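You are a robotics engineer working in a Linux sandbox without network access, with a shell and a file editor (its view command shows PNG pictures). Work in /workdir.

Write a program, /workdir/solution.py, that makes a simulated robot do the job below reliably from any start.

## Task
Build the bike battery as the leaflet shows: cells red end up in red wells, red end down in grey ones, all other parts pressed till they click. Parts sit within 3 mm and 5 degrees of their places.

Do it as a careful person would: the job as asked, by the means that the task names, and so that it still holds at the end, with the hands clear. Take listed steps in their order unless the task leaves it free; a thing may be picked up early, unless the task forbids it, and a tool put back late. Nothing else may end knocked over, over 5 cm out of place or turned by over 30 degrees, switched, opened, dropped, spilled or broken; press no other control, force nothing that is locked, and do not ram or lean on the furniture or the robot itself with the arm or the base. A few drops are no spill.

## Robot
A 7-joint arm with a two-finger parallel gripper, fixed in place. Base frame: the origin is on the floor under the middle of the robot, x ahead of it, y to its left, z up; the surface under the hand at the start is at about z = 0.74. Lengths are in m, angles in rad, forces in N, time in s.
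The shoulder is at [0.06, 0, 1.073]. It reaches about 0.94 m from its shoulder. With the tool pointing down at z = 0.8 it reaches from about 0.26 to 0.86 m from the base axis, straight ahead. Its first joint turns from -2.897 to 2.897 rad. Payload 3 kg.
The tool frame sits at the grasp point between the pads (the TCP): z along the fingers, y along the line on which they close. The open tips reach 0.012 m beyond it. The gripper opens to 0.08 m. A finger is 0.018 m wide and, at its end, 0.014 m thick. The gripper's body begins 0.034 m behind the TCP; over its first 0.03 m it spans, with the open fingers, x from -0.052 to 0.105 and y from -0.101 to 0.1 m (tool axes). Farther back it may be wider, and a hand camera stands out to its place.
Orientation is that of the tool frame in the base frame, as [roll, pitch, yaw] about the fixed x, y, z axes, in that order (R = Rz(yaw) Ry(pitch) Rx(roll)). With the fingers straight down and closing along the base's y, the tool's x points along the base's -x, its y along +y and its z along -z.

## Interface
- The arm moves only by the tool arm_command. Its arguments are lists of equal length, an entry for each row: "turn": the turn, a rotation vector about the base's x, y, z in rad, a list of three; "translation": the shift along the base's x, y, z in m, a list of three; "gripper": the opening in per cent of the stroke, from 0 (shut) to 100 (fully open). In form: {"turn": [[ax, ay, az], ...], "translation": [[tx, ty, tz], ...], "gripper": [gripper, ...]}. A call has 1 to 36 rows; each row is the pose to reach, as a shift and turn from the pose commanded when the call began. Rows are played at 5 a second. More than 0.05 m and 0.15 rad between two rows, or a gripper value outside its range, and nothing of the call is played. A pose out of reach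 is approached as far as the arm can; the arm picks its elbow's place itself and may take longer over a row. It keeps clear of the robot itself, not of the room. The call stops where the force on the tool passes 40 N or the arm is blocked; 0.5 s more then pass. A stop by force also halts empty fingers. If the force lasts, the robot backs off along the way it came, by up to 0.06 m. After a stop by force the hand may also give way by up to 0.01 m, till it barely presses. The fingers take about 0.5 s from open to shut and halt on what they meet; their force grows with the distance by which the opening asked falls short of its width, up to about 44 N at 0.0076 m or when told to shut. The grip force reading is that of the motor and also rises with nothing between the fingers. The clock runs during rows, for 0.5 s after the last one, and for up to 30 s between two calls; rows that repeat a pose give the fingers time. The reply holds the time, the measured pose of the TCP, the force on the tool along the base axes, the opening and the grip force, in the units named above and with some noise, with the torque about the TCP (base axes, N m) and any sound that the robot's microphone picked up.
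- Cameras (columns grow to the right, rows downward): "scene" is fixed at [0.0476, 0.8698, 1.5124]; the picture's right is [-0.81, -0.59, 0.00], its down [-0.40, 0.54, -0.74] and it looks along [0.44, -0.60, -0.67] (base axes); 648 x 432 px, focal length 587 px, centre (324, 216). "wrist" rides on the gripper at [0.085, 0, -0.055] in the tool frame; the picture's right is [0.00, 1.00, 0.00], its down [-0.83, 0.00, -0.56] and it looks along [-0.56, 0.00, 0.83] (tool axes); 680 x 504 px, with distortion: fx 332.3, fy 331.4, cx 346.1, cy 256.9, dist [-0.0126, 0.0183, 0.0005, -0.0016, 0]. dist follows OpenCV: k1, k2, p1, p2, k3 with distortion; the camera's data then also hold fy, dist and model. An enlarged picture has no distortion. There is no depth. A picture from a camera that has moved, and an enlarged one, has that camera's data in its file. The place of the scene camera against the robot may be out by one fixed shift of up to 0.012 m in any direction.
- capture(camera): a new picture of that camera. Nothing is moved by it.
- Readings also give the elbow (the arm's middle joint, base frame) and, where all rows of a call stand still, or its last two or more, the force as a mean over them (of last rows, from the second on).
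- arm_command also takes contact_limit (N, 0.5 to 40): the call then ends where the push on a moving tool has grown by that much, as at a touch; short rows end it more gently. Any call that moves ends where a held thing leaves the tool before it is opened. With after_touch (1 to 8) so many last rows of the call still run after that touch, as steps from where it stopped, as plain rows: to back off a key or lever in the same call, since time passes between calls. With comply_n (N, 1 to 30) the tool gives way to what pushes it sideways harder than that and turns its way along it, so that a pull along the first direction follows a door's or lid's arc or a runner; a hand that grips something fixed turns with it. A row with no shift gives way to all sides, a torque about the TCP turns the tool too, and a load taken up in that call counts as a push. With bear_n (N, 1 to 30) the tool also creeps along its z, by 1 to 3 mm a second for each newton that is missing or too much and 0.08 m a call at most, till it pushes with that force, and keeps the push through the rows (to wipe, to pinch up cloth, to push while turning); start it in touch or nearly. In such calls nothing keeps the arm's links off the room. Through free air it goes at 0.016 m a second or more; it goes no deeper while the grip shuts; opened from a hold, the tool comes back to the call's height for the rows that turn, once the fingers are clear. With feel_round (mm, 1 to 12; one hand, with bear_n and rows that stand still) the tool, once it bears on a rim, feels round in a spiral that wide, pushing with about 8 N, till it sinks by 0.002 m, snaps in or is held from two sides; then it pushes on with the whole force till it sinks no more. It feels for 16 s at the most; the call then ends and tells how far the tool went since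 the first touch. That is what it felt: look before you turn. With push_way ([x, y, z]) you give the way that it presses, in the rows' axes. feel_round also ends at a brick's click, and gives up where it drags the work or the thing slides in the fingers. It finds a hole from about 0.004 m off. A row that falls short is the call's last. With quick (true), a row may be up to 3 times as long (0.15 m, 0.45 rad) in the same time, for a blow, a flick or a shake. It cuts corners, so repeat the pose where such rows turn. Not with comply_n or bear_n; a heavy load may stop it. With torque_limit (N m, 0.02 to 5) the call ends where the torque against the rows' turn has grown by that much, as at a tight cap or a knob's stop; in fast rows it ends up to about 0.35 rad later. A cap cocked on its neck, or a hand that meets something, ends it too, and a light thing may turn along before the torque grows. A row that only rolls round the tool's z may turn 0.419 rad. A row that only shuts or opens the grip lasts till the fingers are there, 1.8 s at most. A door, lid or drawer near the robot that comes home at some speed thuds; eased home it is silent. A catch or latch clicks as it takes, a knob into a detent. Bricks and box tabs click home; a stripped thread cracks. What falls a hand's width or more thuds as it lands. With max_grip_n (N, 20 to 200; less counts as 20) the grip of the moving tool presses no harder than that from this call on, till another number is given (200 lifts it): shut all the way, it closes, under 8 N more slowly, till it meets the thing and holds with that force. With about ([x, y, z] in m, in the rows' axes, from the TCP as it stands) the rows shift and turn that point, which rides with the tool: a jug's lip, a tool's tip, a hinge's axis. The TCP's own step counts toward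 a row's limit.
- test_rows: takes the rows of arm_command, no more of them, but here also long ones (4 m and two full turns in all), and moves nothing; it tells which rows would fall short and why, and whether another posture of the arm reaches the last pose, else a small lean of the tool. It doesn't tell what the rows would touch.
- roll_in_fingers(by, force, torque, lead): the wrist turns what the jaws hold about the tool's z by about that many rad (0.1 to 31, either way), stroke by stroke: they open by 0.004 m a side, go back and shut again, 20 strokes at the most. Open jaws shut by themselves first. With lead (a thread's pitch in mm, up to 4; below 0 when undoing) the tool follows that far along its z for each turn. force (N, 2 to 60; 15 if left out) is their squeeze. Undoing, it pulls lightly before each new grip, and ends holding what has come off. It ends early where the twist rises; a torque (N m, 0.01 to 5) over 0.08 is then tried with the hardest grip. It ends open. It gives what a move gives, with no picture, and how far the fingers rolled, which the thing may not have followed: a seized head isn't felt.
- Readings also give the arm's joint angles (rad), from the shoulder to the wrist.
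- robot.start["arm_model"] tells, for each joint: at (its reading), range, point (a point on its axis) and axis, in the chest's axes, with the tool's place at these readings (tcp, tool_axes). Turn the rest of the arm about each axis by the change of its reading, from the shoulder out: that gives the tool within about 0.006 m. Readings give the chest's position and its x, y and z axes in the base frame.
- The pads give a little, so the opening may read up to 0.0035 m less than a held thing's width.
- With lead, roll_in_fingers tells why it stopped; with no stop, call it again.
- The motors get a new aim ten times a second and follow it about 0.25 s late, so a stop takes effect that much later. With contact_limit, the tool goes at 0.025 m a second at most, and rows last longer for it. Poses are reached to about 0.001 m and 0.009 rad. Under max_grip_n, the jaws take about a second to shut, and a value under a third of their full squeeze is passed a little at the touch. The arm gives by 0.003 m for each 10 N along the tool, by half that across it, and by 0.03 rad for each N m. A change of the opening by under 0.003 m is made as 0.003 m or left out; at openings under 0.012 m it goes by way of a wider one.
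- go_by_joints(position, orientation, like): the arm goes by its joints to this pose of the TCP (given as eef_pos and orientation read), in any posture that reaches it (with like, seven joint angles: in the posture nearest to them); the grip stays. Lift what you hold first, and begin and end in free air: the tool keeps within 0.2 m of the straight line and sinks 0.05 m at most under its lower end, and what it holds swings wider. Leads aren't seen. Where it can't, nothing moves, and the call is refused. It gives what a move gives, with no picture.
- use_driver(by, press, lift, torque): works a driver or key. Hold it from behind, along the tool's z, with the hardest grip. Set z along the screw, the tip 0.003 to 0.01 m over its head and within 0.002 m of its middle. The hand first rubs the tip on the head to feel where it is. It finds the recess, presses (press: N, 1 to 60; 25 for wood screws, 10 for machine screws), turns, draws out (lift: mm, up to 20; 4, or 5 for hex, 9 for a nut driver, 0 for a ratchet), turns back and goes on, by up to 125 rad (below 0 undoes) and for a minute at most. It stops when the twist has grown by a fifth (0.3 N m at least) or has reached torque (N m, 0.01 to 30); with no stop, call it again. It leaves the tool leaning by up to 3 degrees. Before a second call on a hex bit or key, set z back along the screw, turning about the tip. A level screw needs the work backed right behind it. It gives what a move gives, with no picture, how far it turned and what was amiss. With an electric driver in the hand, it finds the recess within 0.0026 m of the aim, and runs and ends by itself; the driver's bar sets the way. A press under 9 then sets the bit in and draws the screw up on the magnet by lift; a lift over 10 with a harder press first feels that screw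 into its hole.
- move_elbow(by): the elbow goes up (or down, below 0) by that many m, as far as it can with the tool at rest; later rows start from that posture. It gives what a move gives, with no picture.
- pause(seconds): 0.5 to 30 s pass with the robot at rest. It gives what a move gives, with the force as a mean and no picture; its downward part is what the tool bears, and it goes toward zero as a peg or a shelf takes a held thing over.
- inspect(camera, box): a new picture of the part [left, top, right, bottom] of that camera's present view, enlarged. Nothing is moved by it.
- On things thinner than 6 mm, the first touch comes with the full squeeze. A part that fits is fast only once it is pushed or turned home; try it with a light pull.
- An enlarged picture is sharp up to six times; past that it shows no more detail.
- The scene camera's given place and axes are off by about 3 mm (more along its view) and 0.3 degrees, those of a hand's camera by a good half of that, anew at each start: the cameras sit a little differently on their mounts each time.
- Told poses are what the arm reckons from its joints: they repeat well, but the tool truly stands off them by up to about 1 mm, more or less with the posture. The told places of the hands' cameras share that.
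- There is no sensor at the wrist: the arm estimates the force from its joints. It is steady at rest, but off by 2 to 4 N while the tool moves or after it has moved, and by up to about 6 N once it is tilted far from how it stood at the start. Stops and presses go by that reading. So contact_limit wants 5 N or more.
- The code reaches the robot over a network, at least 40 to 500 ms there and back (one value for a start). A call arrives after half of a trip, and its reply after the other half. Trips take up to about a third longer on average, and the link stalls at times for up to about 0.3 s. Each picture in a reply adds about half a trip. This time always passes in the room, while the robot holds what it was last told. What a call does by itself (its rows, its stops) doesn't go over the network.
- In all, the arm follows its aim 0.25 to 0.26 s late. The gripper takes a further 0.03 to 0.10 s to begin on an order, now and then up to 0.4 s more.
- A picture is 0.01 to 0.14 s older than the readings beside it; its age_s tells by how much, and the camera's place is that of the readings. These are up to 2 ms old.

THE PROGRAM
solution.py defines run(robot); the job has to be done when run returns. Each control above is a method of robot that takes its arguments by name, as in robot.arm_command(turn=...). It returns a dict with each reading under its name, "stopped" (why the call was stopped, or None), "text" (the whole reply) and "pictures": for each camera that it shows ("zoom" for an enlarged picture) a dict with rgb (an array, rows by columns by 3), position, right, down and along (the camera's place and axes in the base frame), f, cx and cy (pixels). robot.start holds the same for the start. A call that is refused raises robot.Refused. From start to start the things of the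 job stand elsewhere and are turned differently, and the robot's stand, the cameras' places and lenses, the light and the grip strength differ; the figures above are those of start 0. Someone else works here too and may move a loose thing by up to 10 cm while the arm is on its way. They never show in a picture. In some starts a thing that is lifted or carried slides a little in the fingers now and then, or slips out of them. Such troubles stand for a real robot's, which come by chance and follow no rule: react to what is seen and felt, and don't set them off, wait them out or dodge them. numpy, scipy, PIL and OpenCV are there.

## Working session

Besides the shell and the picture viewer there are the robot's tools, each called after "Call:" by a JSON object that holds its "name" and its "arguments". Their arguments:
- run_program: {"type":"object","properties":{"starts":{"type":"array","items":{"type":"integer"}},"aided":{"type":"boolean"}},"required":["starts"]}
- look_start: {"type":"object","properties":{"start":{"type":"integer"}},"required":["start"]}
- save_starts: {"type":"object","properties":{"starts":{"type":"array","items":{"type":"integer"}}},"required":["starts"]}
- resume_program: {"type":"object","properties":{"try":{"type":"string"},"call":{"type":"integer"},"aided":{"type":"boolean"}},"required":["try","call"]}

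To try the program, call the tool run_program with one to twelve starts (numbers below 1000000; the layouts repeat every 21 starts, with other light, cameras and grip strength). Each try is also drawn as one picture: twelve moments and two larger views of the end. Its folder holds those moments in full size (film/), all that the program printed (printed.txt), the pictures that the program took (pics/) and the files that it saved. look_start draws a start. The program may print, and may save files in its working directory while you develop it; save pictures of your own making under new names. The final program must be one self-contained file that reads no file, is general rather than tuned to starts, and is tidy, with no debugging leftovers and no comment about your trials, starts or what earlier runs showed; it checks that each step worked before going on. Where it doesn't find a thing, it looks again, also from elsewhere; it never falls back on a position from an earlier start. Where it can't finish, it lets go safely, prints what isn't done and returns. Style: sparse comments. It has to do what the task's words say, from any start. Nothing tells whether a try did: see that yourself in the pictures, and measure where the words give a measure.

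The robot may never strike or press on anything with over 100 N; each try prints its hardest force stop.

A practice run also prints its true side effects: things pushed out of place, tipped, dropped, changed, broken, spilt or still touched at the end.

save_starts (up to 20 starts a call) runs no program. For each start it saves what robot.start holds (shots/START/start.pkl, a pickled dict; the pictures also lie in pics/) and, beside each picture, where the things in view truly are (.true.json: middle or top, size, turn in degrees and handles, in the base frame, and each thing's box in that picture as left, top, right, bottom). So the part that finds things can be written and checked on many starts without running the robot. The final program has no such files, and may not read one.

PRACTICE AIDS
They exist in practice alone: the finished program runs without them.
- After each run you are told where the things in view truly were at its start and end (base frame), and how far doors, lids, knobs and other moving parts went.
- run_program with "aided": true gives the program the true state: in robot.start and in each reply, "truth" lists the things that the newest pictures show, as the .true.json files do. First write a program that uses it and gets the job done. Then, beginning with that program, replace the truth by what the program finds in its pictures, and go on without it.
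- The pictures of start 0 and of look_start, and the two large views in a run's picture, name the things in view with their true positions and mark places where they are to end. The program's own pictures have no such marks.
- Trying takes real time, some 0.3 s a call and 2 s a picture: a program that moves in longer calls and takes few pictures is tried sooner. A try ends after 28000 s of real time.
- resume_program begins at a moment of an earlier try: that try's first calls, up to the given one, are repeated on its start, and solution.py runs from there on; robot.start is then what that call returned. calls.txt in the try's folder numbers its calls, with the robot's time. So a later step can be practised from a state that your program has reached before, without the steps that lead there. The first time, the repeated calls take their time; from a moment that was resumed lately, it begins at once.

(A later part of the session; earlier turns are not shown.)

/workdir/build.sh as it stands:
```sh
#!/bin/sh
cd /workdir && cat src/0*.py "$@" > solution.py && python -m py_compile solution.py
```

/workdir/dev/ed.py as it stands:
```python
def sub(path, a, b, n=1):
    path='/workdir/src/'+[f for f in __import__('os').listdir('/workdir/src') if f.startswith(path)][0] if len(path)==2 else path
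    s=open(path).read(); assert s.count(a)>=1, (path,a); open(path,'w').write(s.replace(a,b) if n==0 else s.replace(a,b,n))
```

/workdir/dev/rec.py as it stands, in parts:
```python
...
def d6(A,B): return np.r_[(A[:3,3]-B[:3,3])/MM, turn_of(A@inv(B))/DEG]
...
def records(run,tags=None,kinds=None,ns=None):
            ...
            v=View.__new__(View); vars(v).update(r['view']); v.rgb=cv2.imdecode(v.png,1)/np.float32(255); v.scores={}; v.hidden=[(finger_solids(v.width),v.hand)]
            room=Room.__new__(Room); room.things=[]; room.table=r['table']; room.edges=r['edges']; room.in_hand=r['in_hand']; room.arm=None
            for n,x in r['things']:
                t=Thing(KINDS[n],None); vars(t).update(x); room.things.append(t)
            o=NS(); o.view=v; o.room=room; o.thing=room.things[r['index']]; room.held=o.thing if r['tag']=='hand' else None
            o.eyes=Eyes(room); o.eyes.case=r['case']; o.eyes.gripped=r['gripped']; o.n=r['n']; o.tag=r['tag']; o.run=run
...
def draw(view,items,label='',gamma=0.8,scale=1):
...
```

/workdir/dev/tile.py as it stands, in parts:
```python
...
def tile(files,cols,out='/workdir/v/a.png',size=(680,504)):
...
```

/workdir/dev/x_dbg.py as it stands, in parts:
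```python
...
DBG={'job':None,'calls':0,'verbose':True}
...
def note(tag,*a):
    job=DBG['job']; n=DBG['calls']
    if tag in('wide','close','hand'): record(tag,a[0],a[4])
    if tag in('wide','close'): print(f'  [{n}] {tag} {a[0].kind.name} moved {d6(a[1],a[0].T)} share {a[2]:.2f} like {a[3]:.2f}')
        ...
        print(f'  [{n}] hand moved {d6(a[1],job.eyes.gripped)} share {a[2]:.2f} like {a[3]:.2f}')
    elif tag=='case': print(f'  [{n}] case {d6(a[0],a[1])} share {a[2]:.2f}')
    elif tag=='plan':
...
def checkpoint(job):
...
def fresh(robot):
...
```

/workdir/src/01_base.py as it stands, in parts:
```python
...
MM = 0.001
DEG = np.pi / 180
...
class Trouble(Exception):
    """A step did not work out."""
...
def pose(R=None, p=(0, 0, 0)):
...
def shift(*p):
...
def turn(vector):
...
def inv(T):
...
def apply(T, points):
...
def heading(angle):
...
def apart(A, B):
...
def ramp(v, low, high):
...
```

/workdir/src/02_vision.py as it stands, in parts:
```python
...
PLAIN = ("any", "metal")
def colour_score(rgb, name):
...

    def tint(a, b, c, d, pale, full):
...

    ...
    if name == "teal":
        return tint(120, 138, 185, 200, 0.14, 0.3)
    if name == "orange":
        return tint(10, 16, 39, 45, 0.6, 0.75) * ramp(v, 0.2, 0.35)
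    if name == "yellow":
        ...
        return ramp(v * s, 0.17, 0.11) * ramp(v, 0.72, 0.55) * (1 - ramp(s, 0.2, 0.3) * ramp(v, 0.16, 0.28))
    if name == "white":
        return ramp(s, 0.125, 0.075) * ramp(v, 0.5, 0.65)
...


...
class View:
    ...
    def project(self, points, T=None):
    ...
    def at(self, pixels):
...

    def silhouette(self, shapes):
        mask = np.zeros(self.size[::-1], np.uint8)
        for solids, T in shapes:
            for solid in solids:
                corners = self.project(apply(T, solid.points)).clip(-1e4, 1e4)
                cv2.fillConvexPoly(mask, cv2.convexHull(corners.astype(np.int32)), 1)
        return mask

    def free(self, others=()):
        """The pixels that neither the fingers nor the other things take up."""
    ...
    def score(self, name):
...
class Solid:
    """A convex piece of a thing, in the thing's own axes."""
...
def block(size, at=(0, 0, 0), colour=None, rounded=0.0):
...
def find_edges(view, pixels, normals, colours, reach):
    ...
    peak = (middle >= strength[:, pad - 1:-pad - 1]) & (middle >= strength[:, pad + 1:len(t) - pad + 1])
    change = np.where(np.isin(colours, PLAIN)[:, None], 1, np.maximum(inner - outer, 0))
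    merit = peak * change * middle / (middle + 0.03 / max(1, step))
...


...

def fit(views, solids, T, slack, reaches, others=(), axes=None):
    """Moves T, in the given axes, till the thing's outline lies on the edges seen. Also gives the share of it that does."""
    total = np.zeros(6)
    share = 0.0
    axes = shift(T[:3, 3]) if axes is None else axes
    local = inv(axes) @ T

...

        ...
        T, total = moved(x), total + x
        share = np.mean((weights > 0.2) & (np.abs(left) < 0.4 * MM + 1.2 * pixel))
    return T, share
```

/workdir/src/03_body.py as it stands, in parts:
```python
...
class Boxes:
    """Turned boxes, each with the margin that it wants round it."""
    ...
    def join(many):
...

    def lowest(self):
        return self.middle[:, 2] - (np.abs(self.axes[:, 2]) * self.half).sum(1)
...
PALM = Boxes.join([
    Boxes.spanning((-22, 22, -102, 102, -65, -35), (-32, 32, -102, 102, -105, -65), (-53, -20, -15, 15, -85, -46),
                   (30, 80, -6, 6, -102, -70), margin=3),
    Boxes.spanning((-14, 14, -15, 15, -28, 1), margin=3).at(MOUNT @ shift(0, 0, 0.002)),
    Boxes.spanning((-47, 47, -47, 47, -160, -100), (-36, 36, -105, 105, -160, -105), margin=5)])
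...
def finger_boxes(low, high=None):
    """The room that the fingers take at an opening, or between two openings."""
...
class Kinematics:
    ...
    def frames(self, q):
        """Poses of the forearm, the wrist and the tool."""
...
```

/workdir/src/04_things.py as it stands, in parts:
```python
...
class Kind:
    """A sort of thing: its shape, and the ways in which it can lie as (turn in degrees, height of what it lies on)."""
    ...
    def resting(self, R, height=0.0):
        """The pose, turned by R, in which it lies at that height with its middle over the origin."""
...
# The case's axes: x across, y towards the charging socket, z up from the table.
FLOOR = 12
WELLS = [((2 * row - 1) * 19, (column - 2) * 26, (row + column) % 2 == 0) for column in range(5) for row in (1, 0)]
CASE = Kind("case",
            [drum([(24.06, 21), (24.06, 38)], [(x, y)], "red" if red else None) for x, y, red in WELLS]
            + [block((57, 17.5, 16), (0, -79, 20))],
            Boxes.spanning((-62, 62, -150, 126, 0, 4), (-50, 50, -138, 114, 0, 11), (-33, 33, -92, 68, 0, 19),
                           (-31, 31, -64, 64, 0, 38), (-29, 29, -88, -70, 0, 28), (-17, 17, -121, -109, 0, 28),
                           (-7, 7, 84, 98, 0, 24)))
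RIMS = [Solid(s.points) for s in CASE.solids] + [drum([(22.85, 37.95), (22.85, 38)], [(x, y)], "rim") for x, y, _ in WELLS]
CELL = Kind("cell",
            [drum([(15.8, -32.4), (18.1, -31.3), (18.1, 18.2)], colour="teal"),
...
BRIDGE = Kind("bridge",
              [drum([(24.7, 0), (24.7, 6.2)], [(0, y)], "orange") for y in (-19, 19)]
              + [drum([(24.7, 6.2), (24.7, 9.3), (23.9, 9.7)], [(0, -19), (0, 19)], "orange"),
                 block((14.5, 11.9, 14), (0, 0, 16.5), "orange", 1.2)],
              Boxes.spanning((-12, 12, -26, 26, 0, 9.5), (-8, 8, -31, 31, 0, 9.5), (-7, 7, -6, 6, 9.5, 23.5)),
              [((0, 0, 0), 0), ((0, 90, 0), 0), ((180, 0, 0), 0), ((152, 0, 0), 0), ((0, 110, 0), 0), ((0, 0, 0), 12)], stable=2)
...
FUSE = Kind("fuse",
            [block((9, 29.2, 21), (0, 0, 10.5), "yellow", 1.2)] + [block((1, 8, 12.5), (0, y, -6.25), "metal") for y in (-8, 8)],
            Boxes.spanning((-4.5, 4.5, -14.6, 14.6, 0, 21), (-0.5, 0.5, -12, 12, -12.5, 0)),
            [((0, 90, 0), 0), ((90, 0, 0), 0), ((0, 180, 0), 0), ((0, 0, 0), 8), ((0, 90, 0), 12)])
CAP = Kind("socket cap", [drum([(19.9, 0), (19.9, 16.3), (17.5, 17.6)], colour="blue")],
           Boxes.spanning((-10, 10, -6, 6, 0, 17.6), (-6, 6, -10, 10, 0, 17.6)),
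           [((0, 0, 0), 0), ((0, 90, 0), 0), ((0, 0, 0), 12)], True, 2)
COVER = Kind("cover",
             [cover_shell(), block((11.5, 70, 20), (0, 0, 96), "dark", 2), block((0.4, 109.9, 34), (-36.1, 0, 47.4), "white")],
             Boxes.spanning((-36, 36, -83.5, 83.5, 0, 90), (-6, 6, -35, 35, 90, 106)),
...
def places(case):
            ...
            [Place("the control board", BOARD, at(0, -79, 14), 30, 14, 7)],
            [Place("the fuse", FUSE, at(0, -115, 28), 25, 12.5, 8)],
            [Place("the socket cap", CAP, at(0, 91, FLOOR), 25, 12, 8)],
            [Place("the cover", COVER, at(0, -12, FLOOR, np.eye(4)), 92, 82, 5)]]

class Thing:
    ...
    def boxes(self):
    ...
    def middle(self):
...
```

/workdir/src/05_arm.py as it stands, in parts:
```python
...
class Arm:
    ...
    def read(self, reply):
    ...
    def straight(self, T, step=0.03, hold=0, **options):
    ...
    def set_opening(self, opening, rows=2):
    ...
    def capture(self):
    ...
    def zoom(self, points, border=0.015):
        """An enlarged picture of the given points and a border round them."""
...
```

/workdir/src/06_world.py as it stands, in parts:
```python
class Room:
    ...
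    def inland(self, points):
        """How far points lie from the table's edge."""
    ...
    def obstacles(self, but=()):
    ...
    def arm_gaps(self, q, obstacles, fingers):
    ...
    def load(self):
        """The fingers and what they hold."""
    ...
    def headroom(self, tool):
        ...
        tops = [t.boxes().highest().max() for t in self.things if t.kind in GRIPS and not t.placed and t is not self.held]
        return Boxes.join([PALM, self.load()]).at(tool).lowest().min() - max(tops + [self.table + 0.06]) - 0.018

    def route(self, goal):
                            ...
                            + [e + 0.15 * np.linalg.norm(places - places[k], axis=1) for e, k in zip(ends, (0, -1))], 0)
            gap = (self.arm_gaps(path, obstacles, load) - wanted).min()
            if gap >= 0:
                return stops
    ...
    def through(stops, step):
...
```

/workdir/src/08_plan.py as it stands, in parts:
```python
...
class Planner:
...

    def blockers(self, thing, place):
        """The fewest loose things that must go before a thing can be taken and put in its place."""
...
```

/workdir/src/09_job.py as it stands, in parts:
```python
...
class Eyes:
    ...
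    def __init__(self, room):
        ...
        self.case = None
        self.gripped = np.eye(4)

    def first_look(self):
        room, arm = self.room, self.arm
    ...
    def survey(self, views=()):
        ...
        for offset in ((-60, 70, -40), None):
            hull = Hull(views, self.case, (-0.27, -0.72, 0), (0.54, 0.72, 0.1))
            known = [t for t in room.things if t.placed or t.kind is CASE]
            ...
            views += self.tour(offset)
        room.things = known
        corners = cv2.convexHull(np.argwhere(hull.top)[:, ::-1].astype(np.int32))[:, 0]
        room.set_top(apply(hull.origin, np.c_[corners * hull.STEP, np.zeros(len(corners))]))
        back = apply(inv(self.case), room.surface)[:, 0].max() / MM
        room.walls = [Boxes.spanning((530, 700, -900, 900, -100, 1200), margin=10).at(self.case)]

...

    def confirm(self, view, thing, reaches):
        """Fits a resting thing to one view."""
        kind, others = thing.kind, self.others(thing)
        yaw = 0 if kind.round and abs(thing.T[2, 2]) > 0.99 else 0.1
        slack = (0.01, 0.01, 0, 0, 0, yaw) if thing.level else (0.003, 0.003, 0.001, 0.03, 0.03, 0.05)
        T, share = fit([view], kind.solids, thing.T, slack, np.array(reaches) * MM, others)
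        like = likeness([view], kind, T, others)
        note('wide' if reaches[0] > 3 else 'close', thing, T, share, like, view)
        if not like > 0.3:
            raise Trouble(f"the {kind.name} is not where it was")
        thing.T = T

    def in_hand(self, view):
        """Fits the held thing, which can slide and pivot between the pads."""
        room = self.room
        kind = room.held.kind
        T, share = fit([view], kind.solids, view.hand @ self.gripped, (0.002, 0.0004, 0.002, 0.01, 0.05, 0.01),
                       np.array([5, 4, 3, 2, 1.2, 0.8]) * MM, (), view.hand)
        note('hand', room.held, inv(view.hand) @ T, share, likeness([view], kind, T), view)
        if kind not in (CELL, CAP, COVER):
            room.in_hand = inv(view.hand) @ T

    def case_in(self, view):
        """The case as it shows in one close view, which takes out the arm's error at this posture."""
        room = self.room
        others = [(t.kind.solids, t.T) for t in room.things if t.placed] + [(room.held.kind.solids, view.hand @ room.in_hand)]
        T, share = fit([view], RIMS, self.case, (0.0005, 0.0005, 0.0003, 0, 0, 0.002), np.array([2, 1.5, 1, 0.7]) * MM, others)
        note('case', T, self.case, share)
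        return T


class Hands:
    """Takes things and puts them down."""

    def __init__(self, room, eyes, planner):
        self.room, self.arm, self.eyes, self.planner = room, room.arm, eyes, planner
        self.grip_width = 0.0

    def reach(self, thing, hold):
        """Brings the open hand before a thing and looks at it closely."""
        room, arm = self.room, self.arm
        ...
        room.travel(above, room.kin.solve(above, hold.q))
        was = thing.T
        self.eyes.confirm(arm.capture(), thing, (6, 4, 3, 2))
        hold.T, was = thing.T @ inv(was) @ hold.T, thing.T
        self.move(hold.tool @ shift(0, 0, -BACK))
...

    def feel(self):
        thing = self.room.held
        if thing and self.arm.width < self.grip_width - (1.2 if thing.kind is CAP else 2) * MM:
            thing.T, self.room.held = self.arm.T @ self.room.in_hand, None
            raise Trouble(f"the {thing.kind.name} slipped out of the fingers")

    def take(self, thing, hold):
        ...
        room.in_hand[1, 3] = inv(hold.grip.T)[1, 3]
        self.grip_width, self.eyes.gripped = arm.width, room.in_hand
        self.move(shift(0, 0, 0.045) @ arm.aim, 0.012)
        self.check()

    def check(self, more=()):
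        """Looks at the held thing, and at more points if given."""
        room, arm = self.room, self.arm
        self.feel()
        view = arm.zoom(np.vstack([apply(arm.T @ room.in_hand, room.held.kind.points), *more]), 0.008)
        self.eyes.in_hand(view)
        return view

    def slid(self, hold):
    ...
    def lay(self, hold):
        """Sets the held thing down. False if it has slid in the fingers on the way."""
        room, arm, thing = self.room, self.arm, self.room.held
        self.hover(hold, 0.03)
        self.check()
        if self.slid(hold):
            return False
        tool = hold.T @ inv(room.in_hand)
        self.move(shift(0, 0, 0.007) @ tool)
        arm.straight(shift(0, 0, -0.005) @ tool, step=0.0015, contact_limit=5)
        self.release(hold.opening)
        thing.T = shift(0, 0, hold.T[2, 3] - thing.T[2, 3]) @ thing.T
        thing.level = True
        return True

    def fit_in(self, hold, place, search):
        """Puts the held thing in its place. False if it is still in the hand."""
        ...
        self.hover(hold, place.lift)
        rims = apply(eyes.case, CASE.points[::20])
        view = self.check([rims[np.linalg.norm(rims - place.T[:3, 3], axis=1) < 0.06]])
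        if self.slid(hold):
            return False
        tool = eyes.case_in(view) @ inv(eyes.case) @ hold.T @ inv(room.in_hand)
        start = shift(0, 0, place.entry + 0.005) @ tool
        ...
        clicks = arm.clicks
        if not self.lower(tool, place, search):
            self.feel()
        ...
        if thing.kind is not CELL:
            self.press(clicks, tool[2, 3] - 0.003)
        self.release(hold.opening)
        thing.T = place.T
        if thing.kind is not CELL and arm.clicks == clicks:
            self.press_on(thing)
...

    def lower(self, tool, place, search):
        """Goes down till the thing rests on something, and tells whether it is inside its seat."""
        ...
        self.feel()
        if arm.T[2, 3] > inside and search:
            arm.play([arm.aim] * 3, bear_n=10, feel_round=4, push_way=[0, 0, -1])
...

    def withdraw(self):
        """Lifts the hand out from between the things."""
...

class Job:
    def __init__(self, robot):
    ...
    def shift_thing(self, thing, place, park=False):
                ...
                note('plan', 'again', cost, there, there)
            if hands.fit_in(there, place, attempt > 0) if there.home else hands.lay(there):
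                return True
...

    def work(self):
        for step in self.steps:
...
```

```bash
cd /workdir; cat > /tmp/e.py <<'EOF'
exec(open('/workdir/dev/ed.py').read())
# vision
sub('02','''    if name == "white":''','''    if name in ("white", "label"):''')
sub('02','np.where(np.isin(colours, PLAIN)[:, None]','np.where(np.isin(colours, PLAIN + ("label",))[:, None]')
sub('04','(-36.1, 0, 47.4), "white")','(-36.1, 0, 47.4), "label")')
sub('02','''def fit(views, solids, T, slack, reaches, others=(), axes=None):
    """Moves T, in the given axes, till the thing's outline lies on the edges seen. Also gives the share of it that does."""
    total = np.zeros(6)
    share = 0.0
    axes = shift(T[:3, 3]) if axes is None else axes
''','''def fit(views, solids, T, slack, reaches, others=(), hand=None):
    """Moves T till the thing's outline lies on the edges seen. Also gives the share of it that does.

    A thing in the hand moves in the hand's axes, and its edges that run across the picture count most.
    """
    total = np.zeros(6)
    share = 0.0
    axes = shift(T[:3, 3]) if hand is None else hand
''')
sub('02','''        share = np.mean((weights > 0.2) & (np.abs(left) < 0.4 * MM + 1.2 * pixel))
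''','''        counts = None if hand is None else np.concatenate([0.1 + m[1][:, 1] ** 2 for _, m in seen])
        share = np.average((weights > 0.2) & (np.abs(left) < 0.4 * MM + 1.2 * pixel), weights=counts)
''')
sub('04','''CELL = Kind("cell",''','''LANDMARKS = RIMS[:10] + RIMS[11:] + [block((57.1, 17.1, 16.2), (0, -78.95, 20.1), "white"), block((124, 277.3, 3.6), (0, -11.45, 1.8), "any"),
                                    block((100, 252, 11), (0, -12, 5.5)), block((34, 12, 16), (0, -115, 20))]
CELL = Kind("cell",''')
sub('04','at(0, -12, FLOOR, np.eye(4)), 92, 82, 5)','at(0, -12, 13.6, np.eye(4)), 92, 80, 3.5)')
sub('04','at(0, 91, FLOOR), 25, 12, 8)','at(0, 91, 13), 25, 11, 4.5)')
sub('04','25, 12.5, 8)','25, 12.5, 7.5)')
sub('03','''    def lowest(self):''','''    def corners(self):
        signs = np.array(list(itertools.product((-1, 1), repeat=3)))
        return self.middle[:, None] + (signs * self.half[:, None]) @ self.axes.swapaxes(1, 2)

    def lowest(self):''')
sub('02','''    def silhouette(self, shapes):
        mask = np.zeros(self.size[::-1], np.uint8)
        for solids, T in shapes:
            for solid in solids:
                corners = self.project(apply(T, solid.points)).clip(-1e4, 1e4)
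                cv2.fillConvexPoly(mask, cv2.convexHull(corners.astype(np.int32)), 1)
        return mask
''','''    def mask(self, clouds):
        """The pixels that convex bodies, given by their corners, take up."""
        mask = np.zeros(self.size[::-1], np.uint8)
        for points in clouds:
            depth = self.depth(points) - 0.01
            front, behind = np.flatnonzero(depth > 0), np.flatnonzero(depth <= 0)
            i, j = np.repeat(front, len(behind)), np.tile(behind, len(front))
            cut = points[i] + (points[j] - points[i]) * (depth[i] / (depth[i] - depth[j]))[:, None]
            if len(front):
                cv2.fillConvexPoly(mask, cv2.convexHull(self.project(np.vstack([points[front], cut])).astype(np.int32)), 1)
        return mask

    def silhouette(self, shapes):
        return self.mask(apply(T, solid.points) for solids, T in shapes for solid in solids)
''')
# room
sub('06','''        return Boxes.join([PALM, self.load()]).at(tool).lowest().min() - max(tops + [self.table + 0.06]) - 0.018''',
'''        return Boxes.join([PALM, self.load()]).at(tool).lowest().min() - max(tops + [self.table + 0.06]) - 0.018''')
sub('06','''            gap = (self.arm_gaps(path, obstacles, load) - wanted).min()
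''','''            gap = min((self.arm_gaps(path, obstacles, load) - wanted).min(),
                      self.headroom(self.kin.frames(self.through(stops[1:3], 0.08))[2]) + 0.008)
''')
s=open('/workdir/src/09_job.py').read()
a=s.index('    def confirm(self'); b=s.index('class Hands:')
s=s[:a]+'''    def confirm(self, view, thing, reaches):
        """Fits a resting thing to one view."""
        kind, others = thing.kind, self.others(thing)
        yaw = 0 if kind.round and abs(thing.T[2, 2]) > 0.99 else 0.1
        slack = (0.005, 0.005, 0.0003, 0, 0, yaw) if thing.level else (0.003, 0.003, 0.002, 0.04, 0.04, 0.05)
        T, share = fit([view], kind.solids, thing.T, slack, np.array(reaches) * MM, others)
        like = likeness([view], kind, T, others)
        note('wide' if reaches[0] > 3 else 'close', thing, T, share, like, view)
        if not share + min(np.nan_to_num(like), 0.6) > (0.5 if self.fresh else 0.9):
            raise Trouble(f"the {kind.name} is not where it was")
        thing.T = T

    def watch(self, view, near):
        """Makes sure that nothing has been put down round a place since the survey."""
        room = self.room
        ring = near * (1, 1, 0) + Z * room.table + np.array([r * heading(a) for r in np.arange(0, 0.17, 0.02) for a in np.arange(0, 6.2, 0.2)])
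        known = room.obstacles()
        if room.held:
            known = Boxes.join([known, room.held.kind.boxes.at(view.hand @ room.in_hand)])
        known.half = known.half + 5 * MM
        odd = np.max([view.score(c) for c in ("red", "teal", "orange", "yellow", "blue", "green", "dark")], 0) > 170
        odd = odd * view.free() * view.mask([ring[room.inland(ring) > 0.025]]) * (1 - view.mask(known.corners()))
        size = int(6 * MM * view.f[0] / max(view.depth(near), 0.1))
        found = cv2.erode(odd, np.ones((size, size), np.uint8), borderValue=0).any()
        if found:
            note('stranger', self.fresh)
        if found and not self.fresh:
            raise Trouble("something has been moved")

    def in_hand(self, view):
        """Fits the held thing, which can slide and pivot between the pads."""
        room = self.room
        kind = room.held.kind
        others = shapes(room.things, view.hand[:3, 3], room.held)

        def tried(start, slack, reaches):
            T, share = fit([view], kind.solids, view.hand @ start, slack, np.array(reaches) * MM, others, view.hand)
            return share, inv(view.hand) @ T

        share, T = tried(self.gripped, (0.0004, 0.0003, 0.0004, 0.004, 0.006, 0.004), (2, 1.2, 0.8))
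        if share < 0.8:
            down = view.hand[2, :3] * (-1, 0, -1)
            starts = [shift(far * down) @ turn(Y * angle * DEG) @ self.gripped for far in (0, 0.004, 0.009) for angle in (0, -12, 12)]
            found = [tried(start, (0.002, 0.0003, 0.002, 0.004, 0.06, 0.004), (5, 3, 2, 1.2, 0.8)) for start in starts]
            better, slid = max(found, key=lambda f: f[0] - 10 * apart(f[1], T)[0] - 0.3 * apart(f[1], T)[1])
            if better > max(share + 0.2, 0.55):
                note('slide', round(share, 2), round(better, 2), d6(slid, self.gripped))
                self.gripped = T = slid
        note('hand', room.held, T, share, likeness([view], kind, view.hand @ T, others), view)
        room.in_hand = T

    def case_in(self, view):
        """The case as it shows in one near view, which takes out the arm's error at this posture."""
        room, back = self.room, inv(self.case)
        fixed = [t for t in room.things if t.placed and t.kind in (BRIDGE, FUSE)]
        solids = LANDMARKS + [Solid(apply(back @ t.T, s.points), s.colour) for t in fixed for s in t.kind.solids if s.colour != "metal"]
        others = shapes([t for t in room.things if t not in fixed and t.kind is not CASE], self.case[:3, 3], room.held)
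        others.append((room.held.kind.solids, view.hand @ room.in_hand))
        T, share = fit([view], solids, self.case, (0.0005, 0.0005, 0.0004, 0, 0, 0.002), np.array([2.5, 1.5, 1, 0.8]) * MM, others)
        note('case', room.held, T, share, 0, view)
        return T if share > 0.3 else self.case


'''+s[b:]
s=s.replace("        self.gripped = np.eye(4)\n","        self.gripped = np.eye(4)\n        self.fresh = False\n",1)
s=s.replace("""        room.things = known
""","""        room.things, self.fresh = known, True
""")
s=s.replace("""        back = apply(inv(self.case), room.surface)[:, 0].max() / MM
""","")
s=s.replace("""        was = thing.T
        self.eyes.confirm(arm.capture(), thing, (6, 4, 3, 2))
""","""        was, view = thing.T, arm.capture()
        self.eyes.confirm(view, thing, (6, 4, 3, 2))
        self.eyes.watch(view, thing.middle())
""")
s=s.replace("""        self.grip_width, self.eyes.gripped = arm.width, room.in_hand
""","""        self.grip_width, self.eyes.gripped, self.eyes.fresh = arm.width, room.in_hand, False
""")
s=s.replace('''    def check(self, more=()):
        """Looks at the held thing, and at more points if given."""
        room, arm = self.room, self.arm
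        self.feel()
        view = arm.zoom(np.vstack([apply(arm.T @ room.in_hand, room.held.kind.points), *more]), 0.008)
        self.eyes.in_hand(view)
        return view
''','''    def check(self):
        """Looks at the held thing."""
        room, arm = self.room, self.arm
        self.feel()
        self.eyes.in_hand(arm.zoom(apply(arm.T @ room.in_hand, room.held.kind.points), 0.012))
''')
s=s.replace('''        rims = apply(eyes.case, CASE.points[::20])
        view = self.check([rims[np.linalg.norm(rims - place.T[:3, 3], axis=1) < 0.06]])
        if self.slid(hold):
            return False
        tool = eyes.case_in(view) @''','''        self.check()
        if self.slid(hold):
            return False
        tool = eyes.case_in(arm.capture()) @''')
s=s.replace("self.lower(tool, place, search)","self.lower(tool, place)").replace("def fit_in(self, hold, place, search):","def fit_in(self, hold, place):")
s=s.replace("def lower(self, tool, place, search):","def lower(self, tool, place):").replace("if arm.T[2, 3] > inside and search:","if inside < arm.T[2, 3] < tool[2, 3] + place.entry + 0.003:")
s=s.replace("hands.fit_in(there, place, attempt > 0)","hands.fit_in(there, place)")
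s=s.replace("""            self.press(clicks, tool[2, 3] - 0.003)
        self.release(hold.opening)
""","""            self.press(clicks, tool[2, 3] - 0.003)
            note('seated', d6(arm.T, tool), arm.force)
        self.release(hold.opening)
""")
a=s.index('    def withdraw(self)'); b=s.index('class Job:')
s=s[:a]+'''    def let_go(self):
        """Lifts the hand out from between the things, and sets down what it holds on a free spot."""
        room, arm = self.room, self.arm
        if self.lost():
            room.held = None
        arm.aim = arm.T
        if room.held is None and arm.opening < arm.width - MM:
            arm.set_opening(arm.width + 0.008)
        arm.straight(shift(0, 0, np.clip(0.03 - room.headroom(arm.T), 0.01, 0.12)) @ arm.T, step=0.015)
        if room.held:
            self.check()
            hold = self.planner.aside(room.held, Grip(inv(room.in_hand), self.grip_width))
            if hold.grip is None:
                raise Trouble(f"there is no room to put down the {room.held.kind.name}")
            self.hover(hold, 0.03)
            self.set_down(hold)


'''+s[b:]
s=s.replace('''    def feel(self):
        thing = self.room.held
        if thing and self.arm.width < self.grip_width - (1.2 if thing.kind is CAP else 2) * MM:
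            thing.T, self.room.held = self.arm.T @ self.room.in_hand, None
            raise Trouble(f"the {thing.kind.name} slipped out of the fingers")
''','''    def lost(self):
        thing = self.room.held
        return thing is not None and self.arm.width < (self.arm.opening + 0.0009 if thing.kind is CAP else self.grip_width - 0.0025)

    def feel(self):
        if self.lost():
            raise Trouble(f"the {self.room.held.kind.name} slipped out of the fingers")
''')
s=s.replace('''        room, arm, thing = self.room, self.arm, self.room.held
        self.hover(hold, 0.03)
        self.check()
        if self.slid(hold):
            return False
        tool = hold.T @ inv(room.in_hand)
''','''        self.hover(hold, 0.03)
        self.check()
        if self.slid(hold):
            return False
        self.set_down(hold)
        return True

    def set_down(self, hold):
        room, arm, thing = self.room, self.arm, self.room.held
        tool = hold.T @ inv(room.in_hand)
''')
s=s.replace('''        thing.level = True
        return True
''','''        thing.level = True
''')
a=s.index('    def work(self)')
s=s[:a]+'''    def recover(self):
        for attempt in range(3):
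            try:
                self.hands.let_go()
                return self.eyes.survey()
            except Trouble as trouble:
                print(f"Setback: {trouble}.")
        raise Trouble("the arm could not get clear")

    def work(self):
        for step in self.steps:
            for place in step:
                for attempt in range(14):
                    checkpoint(self)
                    try:
                        if place.thing is None:
                            self.advance(place)
                    except Trouble as trouble:
                        print(f"Setback: {trouble}.")
                        DBG['setbacks'] = DBG.get('setbacks', 0) + 1
                        if DBG['setbacks'] > 4:
                            raise
                        self.recover()
                    if place.thing:
                        break
                else:
                    raise Trouble(f"{place.name} could not be put in its place")
'''
open('/workdir/src/09_job.py','w').write(s)
sub('08','''    def blockers(self''','''    def aside(self, thing, grip):
        """A hold that sets a held thing down anywhere: on one of its faces if that can be done, else as it is held."""
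        holds = [r[0] for r in self.rests(thing, [grip])]
        if not np.isfinite(costs(holds).min(initial=np.inf)):
            R = pose((self.room.arm.T @ inv(grip.T))[:3, :3])
            fingers = finger_boxes(grip.width).at(R @ grip.T).lowest().min() - apply(R, thing.kind.points)[:, 2].min()
            holds = [self.holds(T[None], [grip], [thing])[0] for yaw in range(0, 360, 45)
                     for T in self.spots(thing, thing.kind.resting(turn(Z * yaw * DEG) @ R, max(0, 0.002 - fingers)), 3)]
        return min(holds + [Hold(np.inf)], key=lambda h: h.cost)

    def blockers(self''')
s=open('/workdir/dev/x_dbg.py').read()
s=s.replace("if tag in('wide','close','hand'): record","if tag in('wide','close','hand','case'): record")
s=s.replace("{d6(a[0],a[1])} share {a[2]:.2f}')","{d6(a[1],job.eyes.case)} share {a[2]:.2f}')")
open('/workdir/dev/x_dbg.py','w').write(s)
s=open('/workdir/dev/rec.py').read()
s=s.replace("if r['tag']=='hand' else None","if r['tag'] in('hand','case') else None").replace("room.arm=None","room.arm=None; room.walls=[]")
s+='''NOTES=[]
def note(*a): NOTES.append(a)
'''
open('/workdir/dev/rec.py','w').write(s)
EOF
python /tmp/e.py
cat > dev/x1.py <<'EOF'
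def run(robot):
    import io,contextlib,traceback
    log=open('log.txt','w',buffering=1); job=None
    with contextlib.redirect_stdout(log):
        try:
            job=fresh(robot); job.work(); checkpoint(job)
        except Exception:
            traceback.print_exc(file=log)
    L=open('log.txt').read().split('\n')
    print('\n'.join(l[:130] for l in L if re.search('Setback|Error|Trouble|stranger|slide|felt|again|drag',l) and 'raise' not in l)[-900:])
    print('END',job and sum(p.thing is not None for s in job.steps for p in s))
EOF
cat > /tmp/a.py <<'EOF'
exec(open('/workdir/dev/rec.py').read())
for run in sys.argv[1:]:
  t0=time.time(); line=''
  for o in records(run):
    NOTES.clear()
    if o.tag=='hand':
        g=o.eyes.gripped; o.eyes.in_hand(o.view); n=NOTES[-1]
        if len(NOTES)>1 or n[3]<0.6 or abs(d6(n[2],g)).max()>0.8: print(run,o.n,o.thing.kind.name,d6(n[2],g),f'{n[3]:.2f} {n[4]:.2f}',NOTES[0][:3] if len(NOTES)>1 else '')
    else:
        T=o.thing.T
        try:
            o.eyes.confirm(o.view,o.thing,(6,4,3,2) if o.tag=='wide' else (3,2,1.2,.8))
            if o.tag=='wide': o.eyes.watch(o.view,o.thing.middle())
        except Trouble as e: print(run,o.n,e)
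        n=NOTES[0]
        if n[3]<0.6 or n[4]<0.6 or abs(d6(n[2],T)).max()>1.5: print(run,o.n,o.tag,o.thing.kind.name,d6(n[2],T),f'{n[3]:.2f} {n[4]:.2f}')
  print(time.time()-t0)
EOF
cp /tmp/a.py dev/r1.py; export OMP_NUM_THREADS=1 OPENBLAS_NUM_THREADS=1; python dev/r1.py 013_start0 013_start2
```

```text
013_start0 117 close cell [0.08 0.07 0.02 0.   0.   0.  ] 0.58 0.81
013_start0 227 wide bridge [-0.51 -0.27 -0.01  0.    0.   -0.08] 0.66 0.42
013_start0 229 close bridge [ 0.18 -0.01 -0.02  0.    0.   -0.04] 0.72 0.42
013_start0 284 bridge [-1.15  0.07 -0.83 -0.   -0.18 -0.01] 0.87 0.57 
013_start0 286 bridge [-1.13  0.2  -0.82 -0.04 -0.17 -0.01] 0.96 0.98 
013_start0 298 wide bridge [-0.22 -0.26  0.02  0.    0.   -0.29] 0.72 0.55
013_start0 447 the cover is not where it was
013_start0 447 wide cover [-1.18 -1.43 -0.01 -0.   -0.   -0.37] 0.18 0.77
013_start0 460 cover [-0.05  0.34  0.86 -0.27 -0.29 -0.09] 0.91 0.56 
013_start0 468 wide cover [ 1.32  5.61  0.54 -0.   -0.    1.36] 1.00 0.96
013_start0 475 cover [-5.13 -0.22 -2.13  0.04 -3.33  0.02] 0.40 1.00 ('slide', np.float64(0.4), np.float64(0.67))
013_start0 478 cover [ 0.44  0.12 -0.74 -0.02  0.15  0.04] 0.45 1.00 
5.567683696746826
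013_start2 97 wide cell [-0.6   0.55 -0.02  0.    0.    0.  ] 0.72 0.59
013_start2 99 close cell [ 0.   -0.04  0.14  0.    0.    0.  ] 0.66 0.58
013_start2 133 wide cell [ 0.03  1.04 -0.01  0.    0.    0.  ] 0.77 0.60
013_start2 135 close cell [ 0.19 -0.08  0.02  0.    0.    0.  ] 0.69 0.36
013_start2 203 close cell [-2.32  0.88  0.03  0.    0.    0.  ] 0.82 1.00
013_start2 238 something has been moved
013_start2 289 bridge [-0.05 -0.03  3.57  0.01 -0.68  0.01] 0.04 0.90 ('slide', np.float64(0.04), np.float64(0.93))
013_start2 291 bridge [ 0.59  0.06  3.   -0.02 -0.16  0.02] 0.06 0.87 ('slide', np.float64(0.06), np.float64(0.91))
013_start2 326 wide bridge [-0.51  2.48 -0.    0.    0.    0.83] 0.98 1.00
013_start2 401 fuse [ 0.94  0.11  1.44 -0.02  0.54  0.01] 0.58 0.15 
013_start2 404 fuse [ 0.79 -0.    1.35 -0.01  0.64  0.01] 0.84 0.89 
013_start2 409 fuse [ 0.79 -0.02  1.24  0.    0.39  0.01] 0.99 0.83 
013_start2 480 cover [-0.17  0.46 -0.82 -0.1   0.22 -0.1 ] 0.54 1.00 
013_start2 483 cover [-0.06  0.37 -0.83 -0.08  0.25 -0.08] 0.58 1.00 
5.953772306442261
```

```bash
cd /workdir; cat > dev/show.py <<'EOF'
exec(open('/workdir/dev/rec.py').read())
ims=[]
for a in sys.argv[2:]:
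    run,ns=a.split(':'); run=run if '_' in run else run.replace('.','_start').zfill(3)
    for o in records(run,None,None,[int(n) for n in ns.split(',')]):
        NOTES.clear(); k=o.thing.kind
        try:
            if o.tag=='hand': T0=o.view.hand@o.eyes.gripped; o.eyes.in_hand(o.view); T=o.view.hand@o.room.in_hand; S=k.solids
            elif o.tag=='case': T0=o.eyes.case; o.eyes.case_in(o.view); T=NOTES[-1][2]; S=LANDMARKS
            else: T0=o.thing.T; S=k.solids; o.eyes.confirm(o.view,o.thing,(6,4,3,2) if o.tag=='wide' else (3,2,1.2,.8)); T=o.thing.T
        except Trouble: T=NOTES[-1][2]
        ims.append(draw(o.view,[(S,T0,(255,0,255)),(S,T,(0,255,0))],f'{run[:3]}.{run[9:]} {o.n} {o.tag}'))
c=int(sys.argv[1]); w=min(680,1800//c); tile(ims,c,size=(w,w*504//680))
EOF
python dev/show.py 3 013.0:227,475,478 013.2:201,238,135
```

```text
(no output)
```

View /workdir/v/a.png

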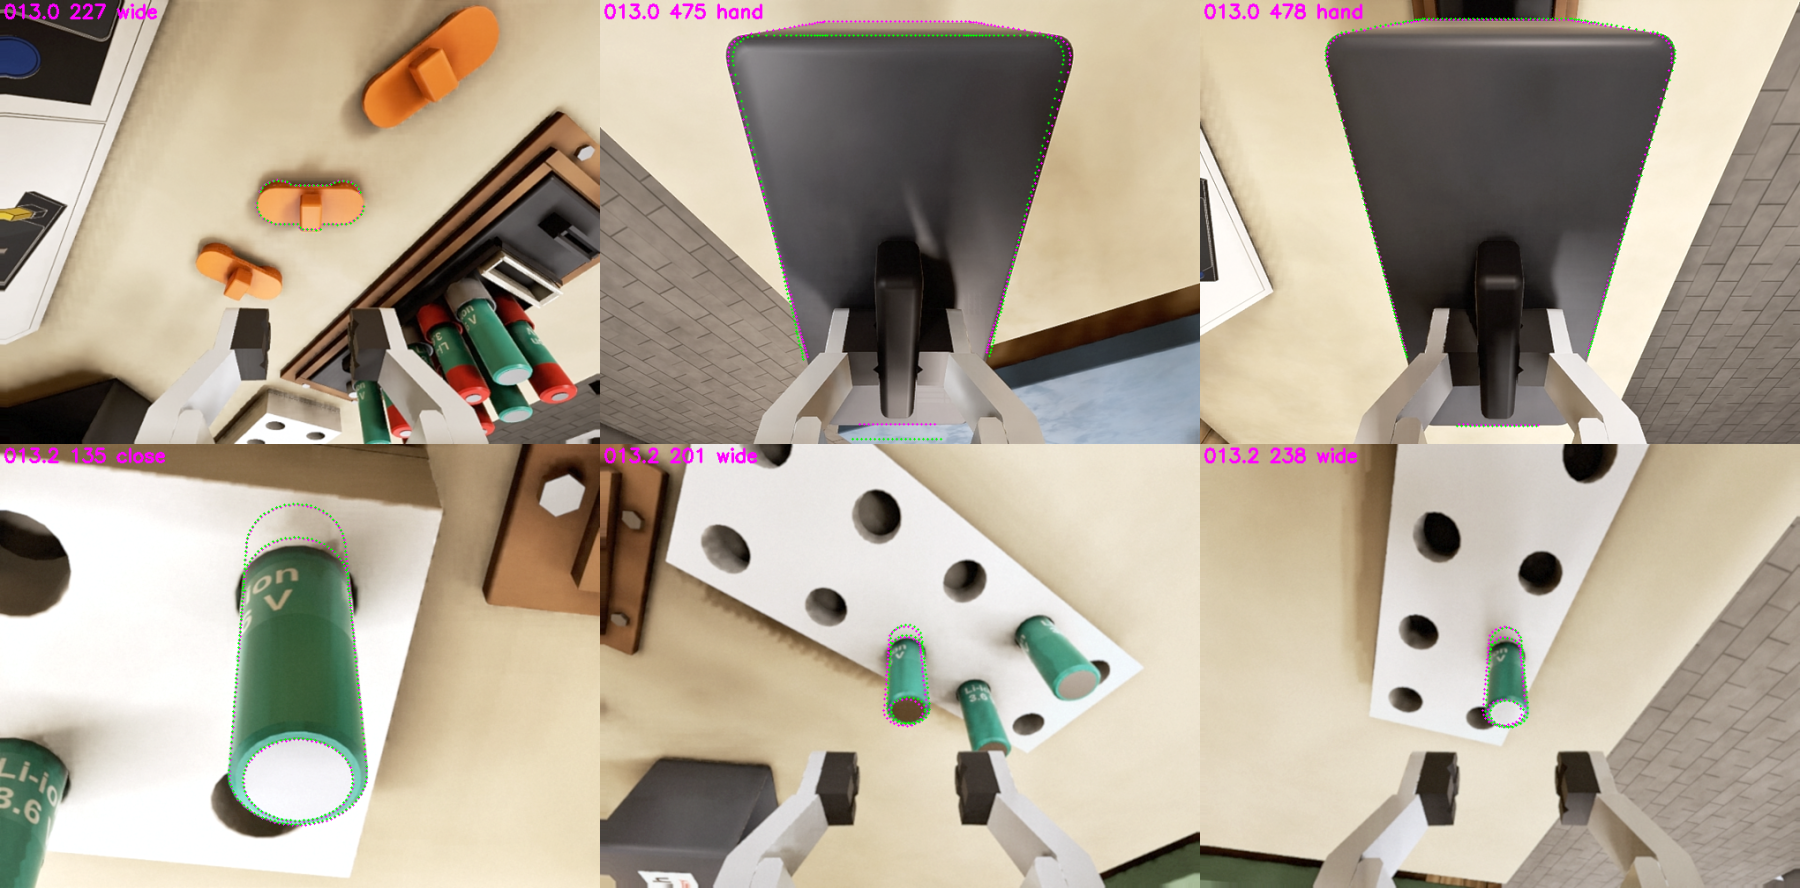

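```bash
cd /workdir; cat > /tmp/e.py <<'EOF'
exec(open('/workdir/dev/ed.py').read())
sub('02','tint(120, 138, 185, 200, 0.14, 0.3)','tint(108, 128, 185, 200, 0.14, 0.3)')
sub('02','''        return tint(10, 16, 39, 45, 0.6, 0.75) * ramp(v, 0.2, 0.35)''','''        return np.maximum(tint(10, 16, 39, 45, 0.6, 0.75) * ramp(v, 0.2, 0.35), tint(10, 16, 32, 38, 0.42, 0.52) * ramp(v, 0.82, 0.9))''')
sub('09','''            better, slid = max(found, key=lambda f: f[0] - 10 * apart(f[1], T)[0] - 0.3 * apart(f[1], T)[1])
            if better > max(share + 0.2, 0.55):''','''            better, slid = max(((s - 10 * apart(F, T)[0] - 0.3 * apart(F, T)[1], F) for s, F in found), key=lambda f: f[0])
            if better > max(share + 0.25, 0.55):''')
EOF
python /tmp/e.py; cat > /tmp/a.py <<'EOF'
exec(open('/workdir/dev/rec.py').read())
for o in records('013_start2',None,None,[238]):
    view=o.view; room=o.room; near=o.thing.middle()
    ring = near * (1, 1, 0) + Z * room.table + np.array([r * heading(a) for r in np.arange(0, 0.17, 0.02) for a in np.arange(0, 6.2, 0.2)])
    known = room.obstacles(); known.half = known.half + 5 * MM
    odd = np.max([view.score(c) for c in ("red", "teal", "orange", "yellow", "blue", "green", "dark")], 0) > 170
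    z=view.free() * view.mask([ring[room.inland(ring) > 0.025]]) * (1 - view.mask(known.corners()))
    im=draw(view,[]); im[z==0]//=2; im[(z*odd)>0]=(255,0,255)
    tile([im],1)
EOF
python /tmp/a.py
```

```text
(no output)
```

View /workdir/v/a.png

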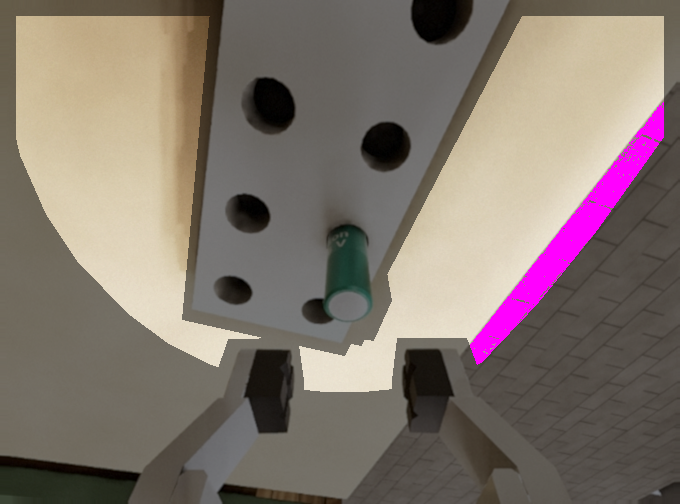

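```bash
cd /workdir; export OMP_NUM_THREADS=1; sed -n '/^def world/,$p' dev/common.py; cat > /tmp/a.py <<'EOF'
exec(open('/workdir/dev/common.py').read())
ims=[]
for s in range(0,20,2):
    B,C,V=survey(s); V=[v for v in V if v.tag!='cal']
    h=Hull(V,B,(-0.33,-0.78,0),(0.6,0.78,0.003))
    im=cv2.cvtColor((h.of('table')[0]*255).astype(np.uint8),cv2.COLOR_GRAY2BGR)
    cv2.drawContours(im,cv2.findContours(h.top,cv2.RETR_EXTERNAL,cv2.CHAIN_APPROX_SIMPLE)[0],-1,(0,0,255),1)
    cv2.rectangle(im,(int((330-210)/3),int((780-690)/3)),(int((330+525)/3),int((780+666)/3)),(0,255,0),1)
    ims.append(im)
tile(ims,5,size=ims[0].shape[1::-1])
EOF
python /tmp/a.py
```

```text
def world(s):
    B,C,L,mask,origin=pickle.load(open(f'/workdir/dev/world{s}.pkl','rb'))
    things=[]
    for n,T,l in L:
        t=Thing(KINDS[n],T); t.level=l; things.append(t)
    return B,C,things,mask,origin
def crops(S,p,r,things=(),n=8,size=200):
    row=[]
    for v in S:
        u=v.project(p[None])[0]
        if v.inside(u,0):
            im=bgr(v); w=int(2*r*v.f[0]/v.depth(p)); k=size/w
            im=cv2.warpAffine(im,np.array([[k,0,size/2-k*u[0]],[0,k,size/2-k*u[1]]]),(size,size),flags=cv2.INTER_CUBIC)
            for t in things:
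                pts,_,_=outline(v,t.kind.solids,t.T,(),3)
                for q in v.project(apply(t.T,pts)): cv2.circle(im,tuple(np.int32((q-u)*k+size/2)),1,(255,0,255),-1)
            row.append(im)
    return (row+[np.zeros((size,size,3),np.uint8)]*n)[:n]
```

View /workdir/v/a.png

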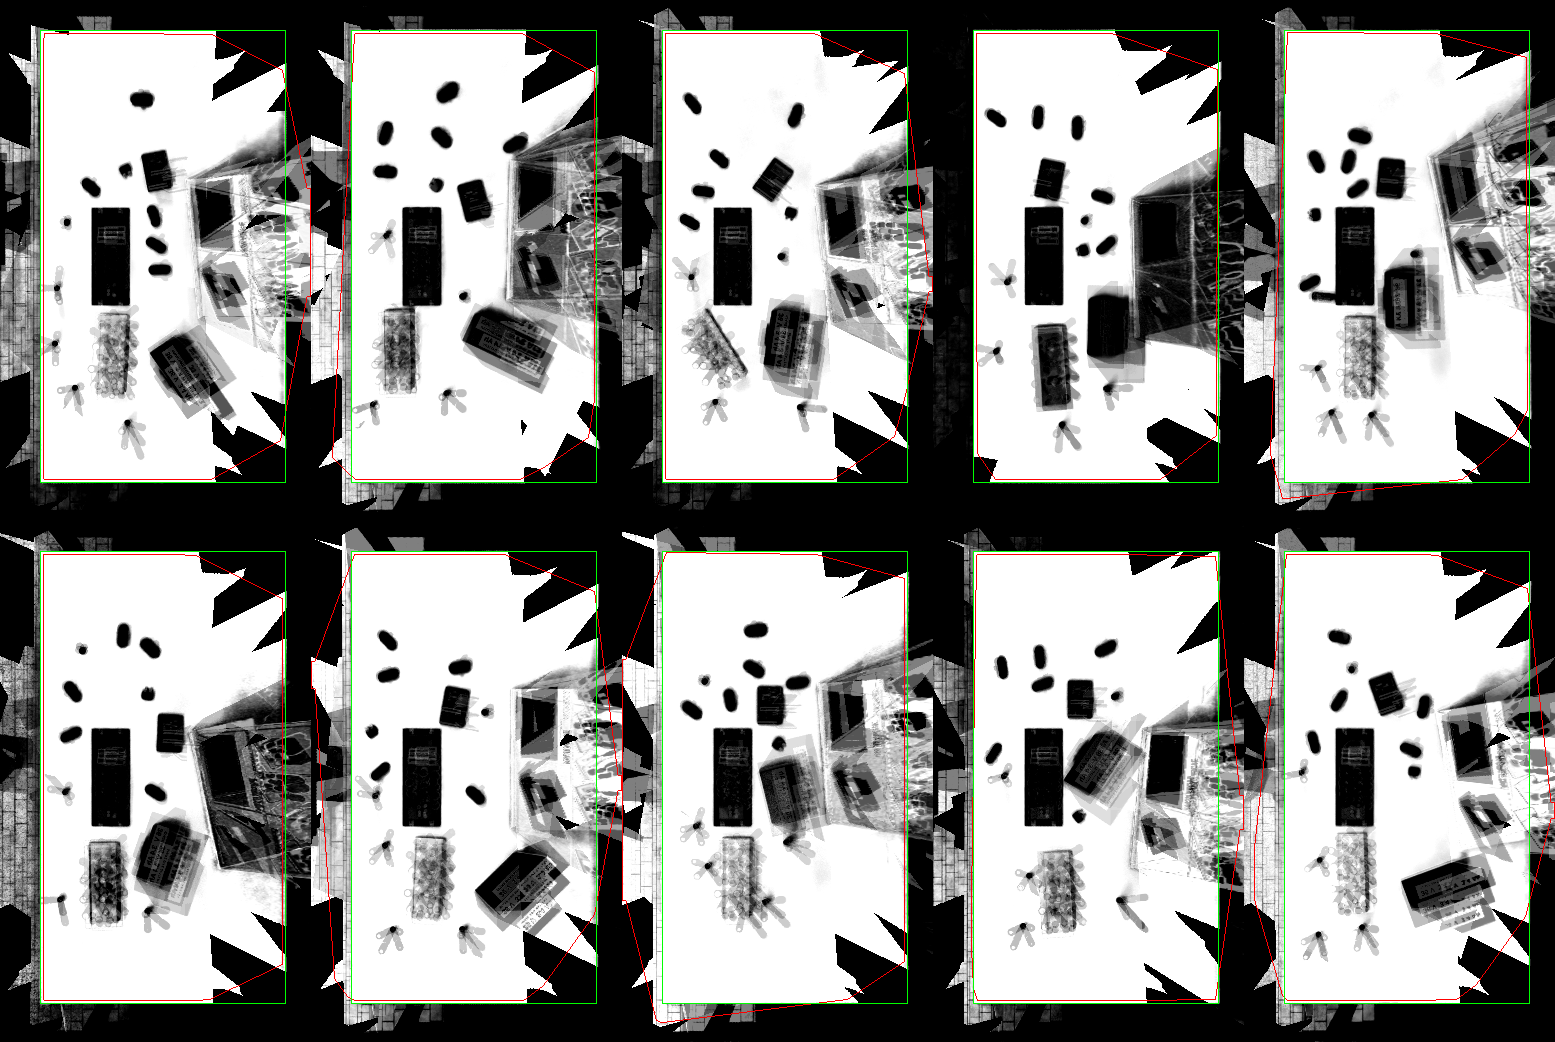

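```bash
cd /workdir; cat > /tmp/e.py <<'EOF'
exec(open('/workdir/dev/ed.py').read())
sub('09','Hull(views, self.case, (-0.27, -0.72, 0), (0.54, 0.72, 0.1))','Hull(views, self.case, *BENCH)')
sub('04','''FLOOR = 12
''','''BENCH = (-0.207, -0.687, 0), (0.52, 0.66, 0.1)
''')
EOF
python /tmp/e.py; grep -n FLOOR src/*.py; ./build.sh dev/x_dbg.py dev/x1.py
```

```text
(no output)
```

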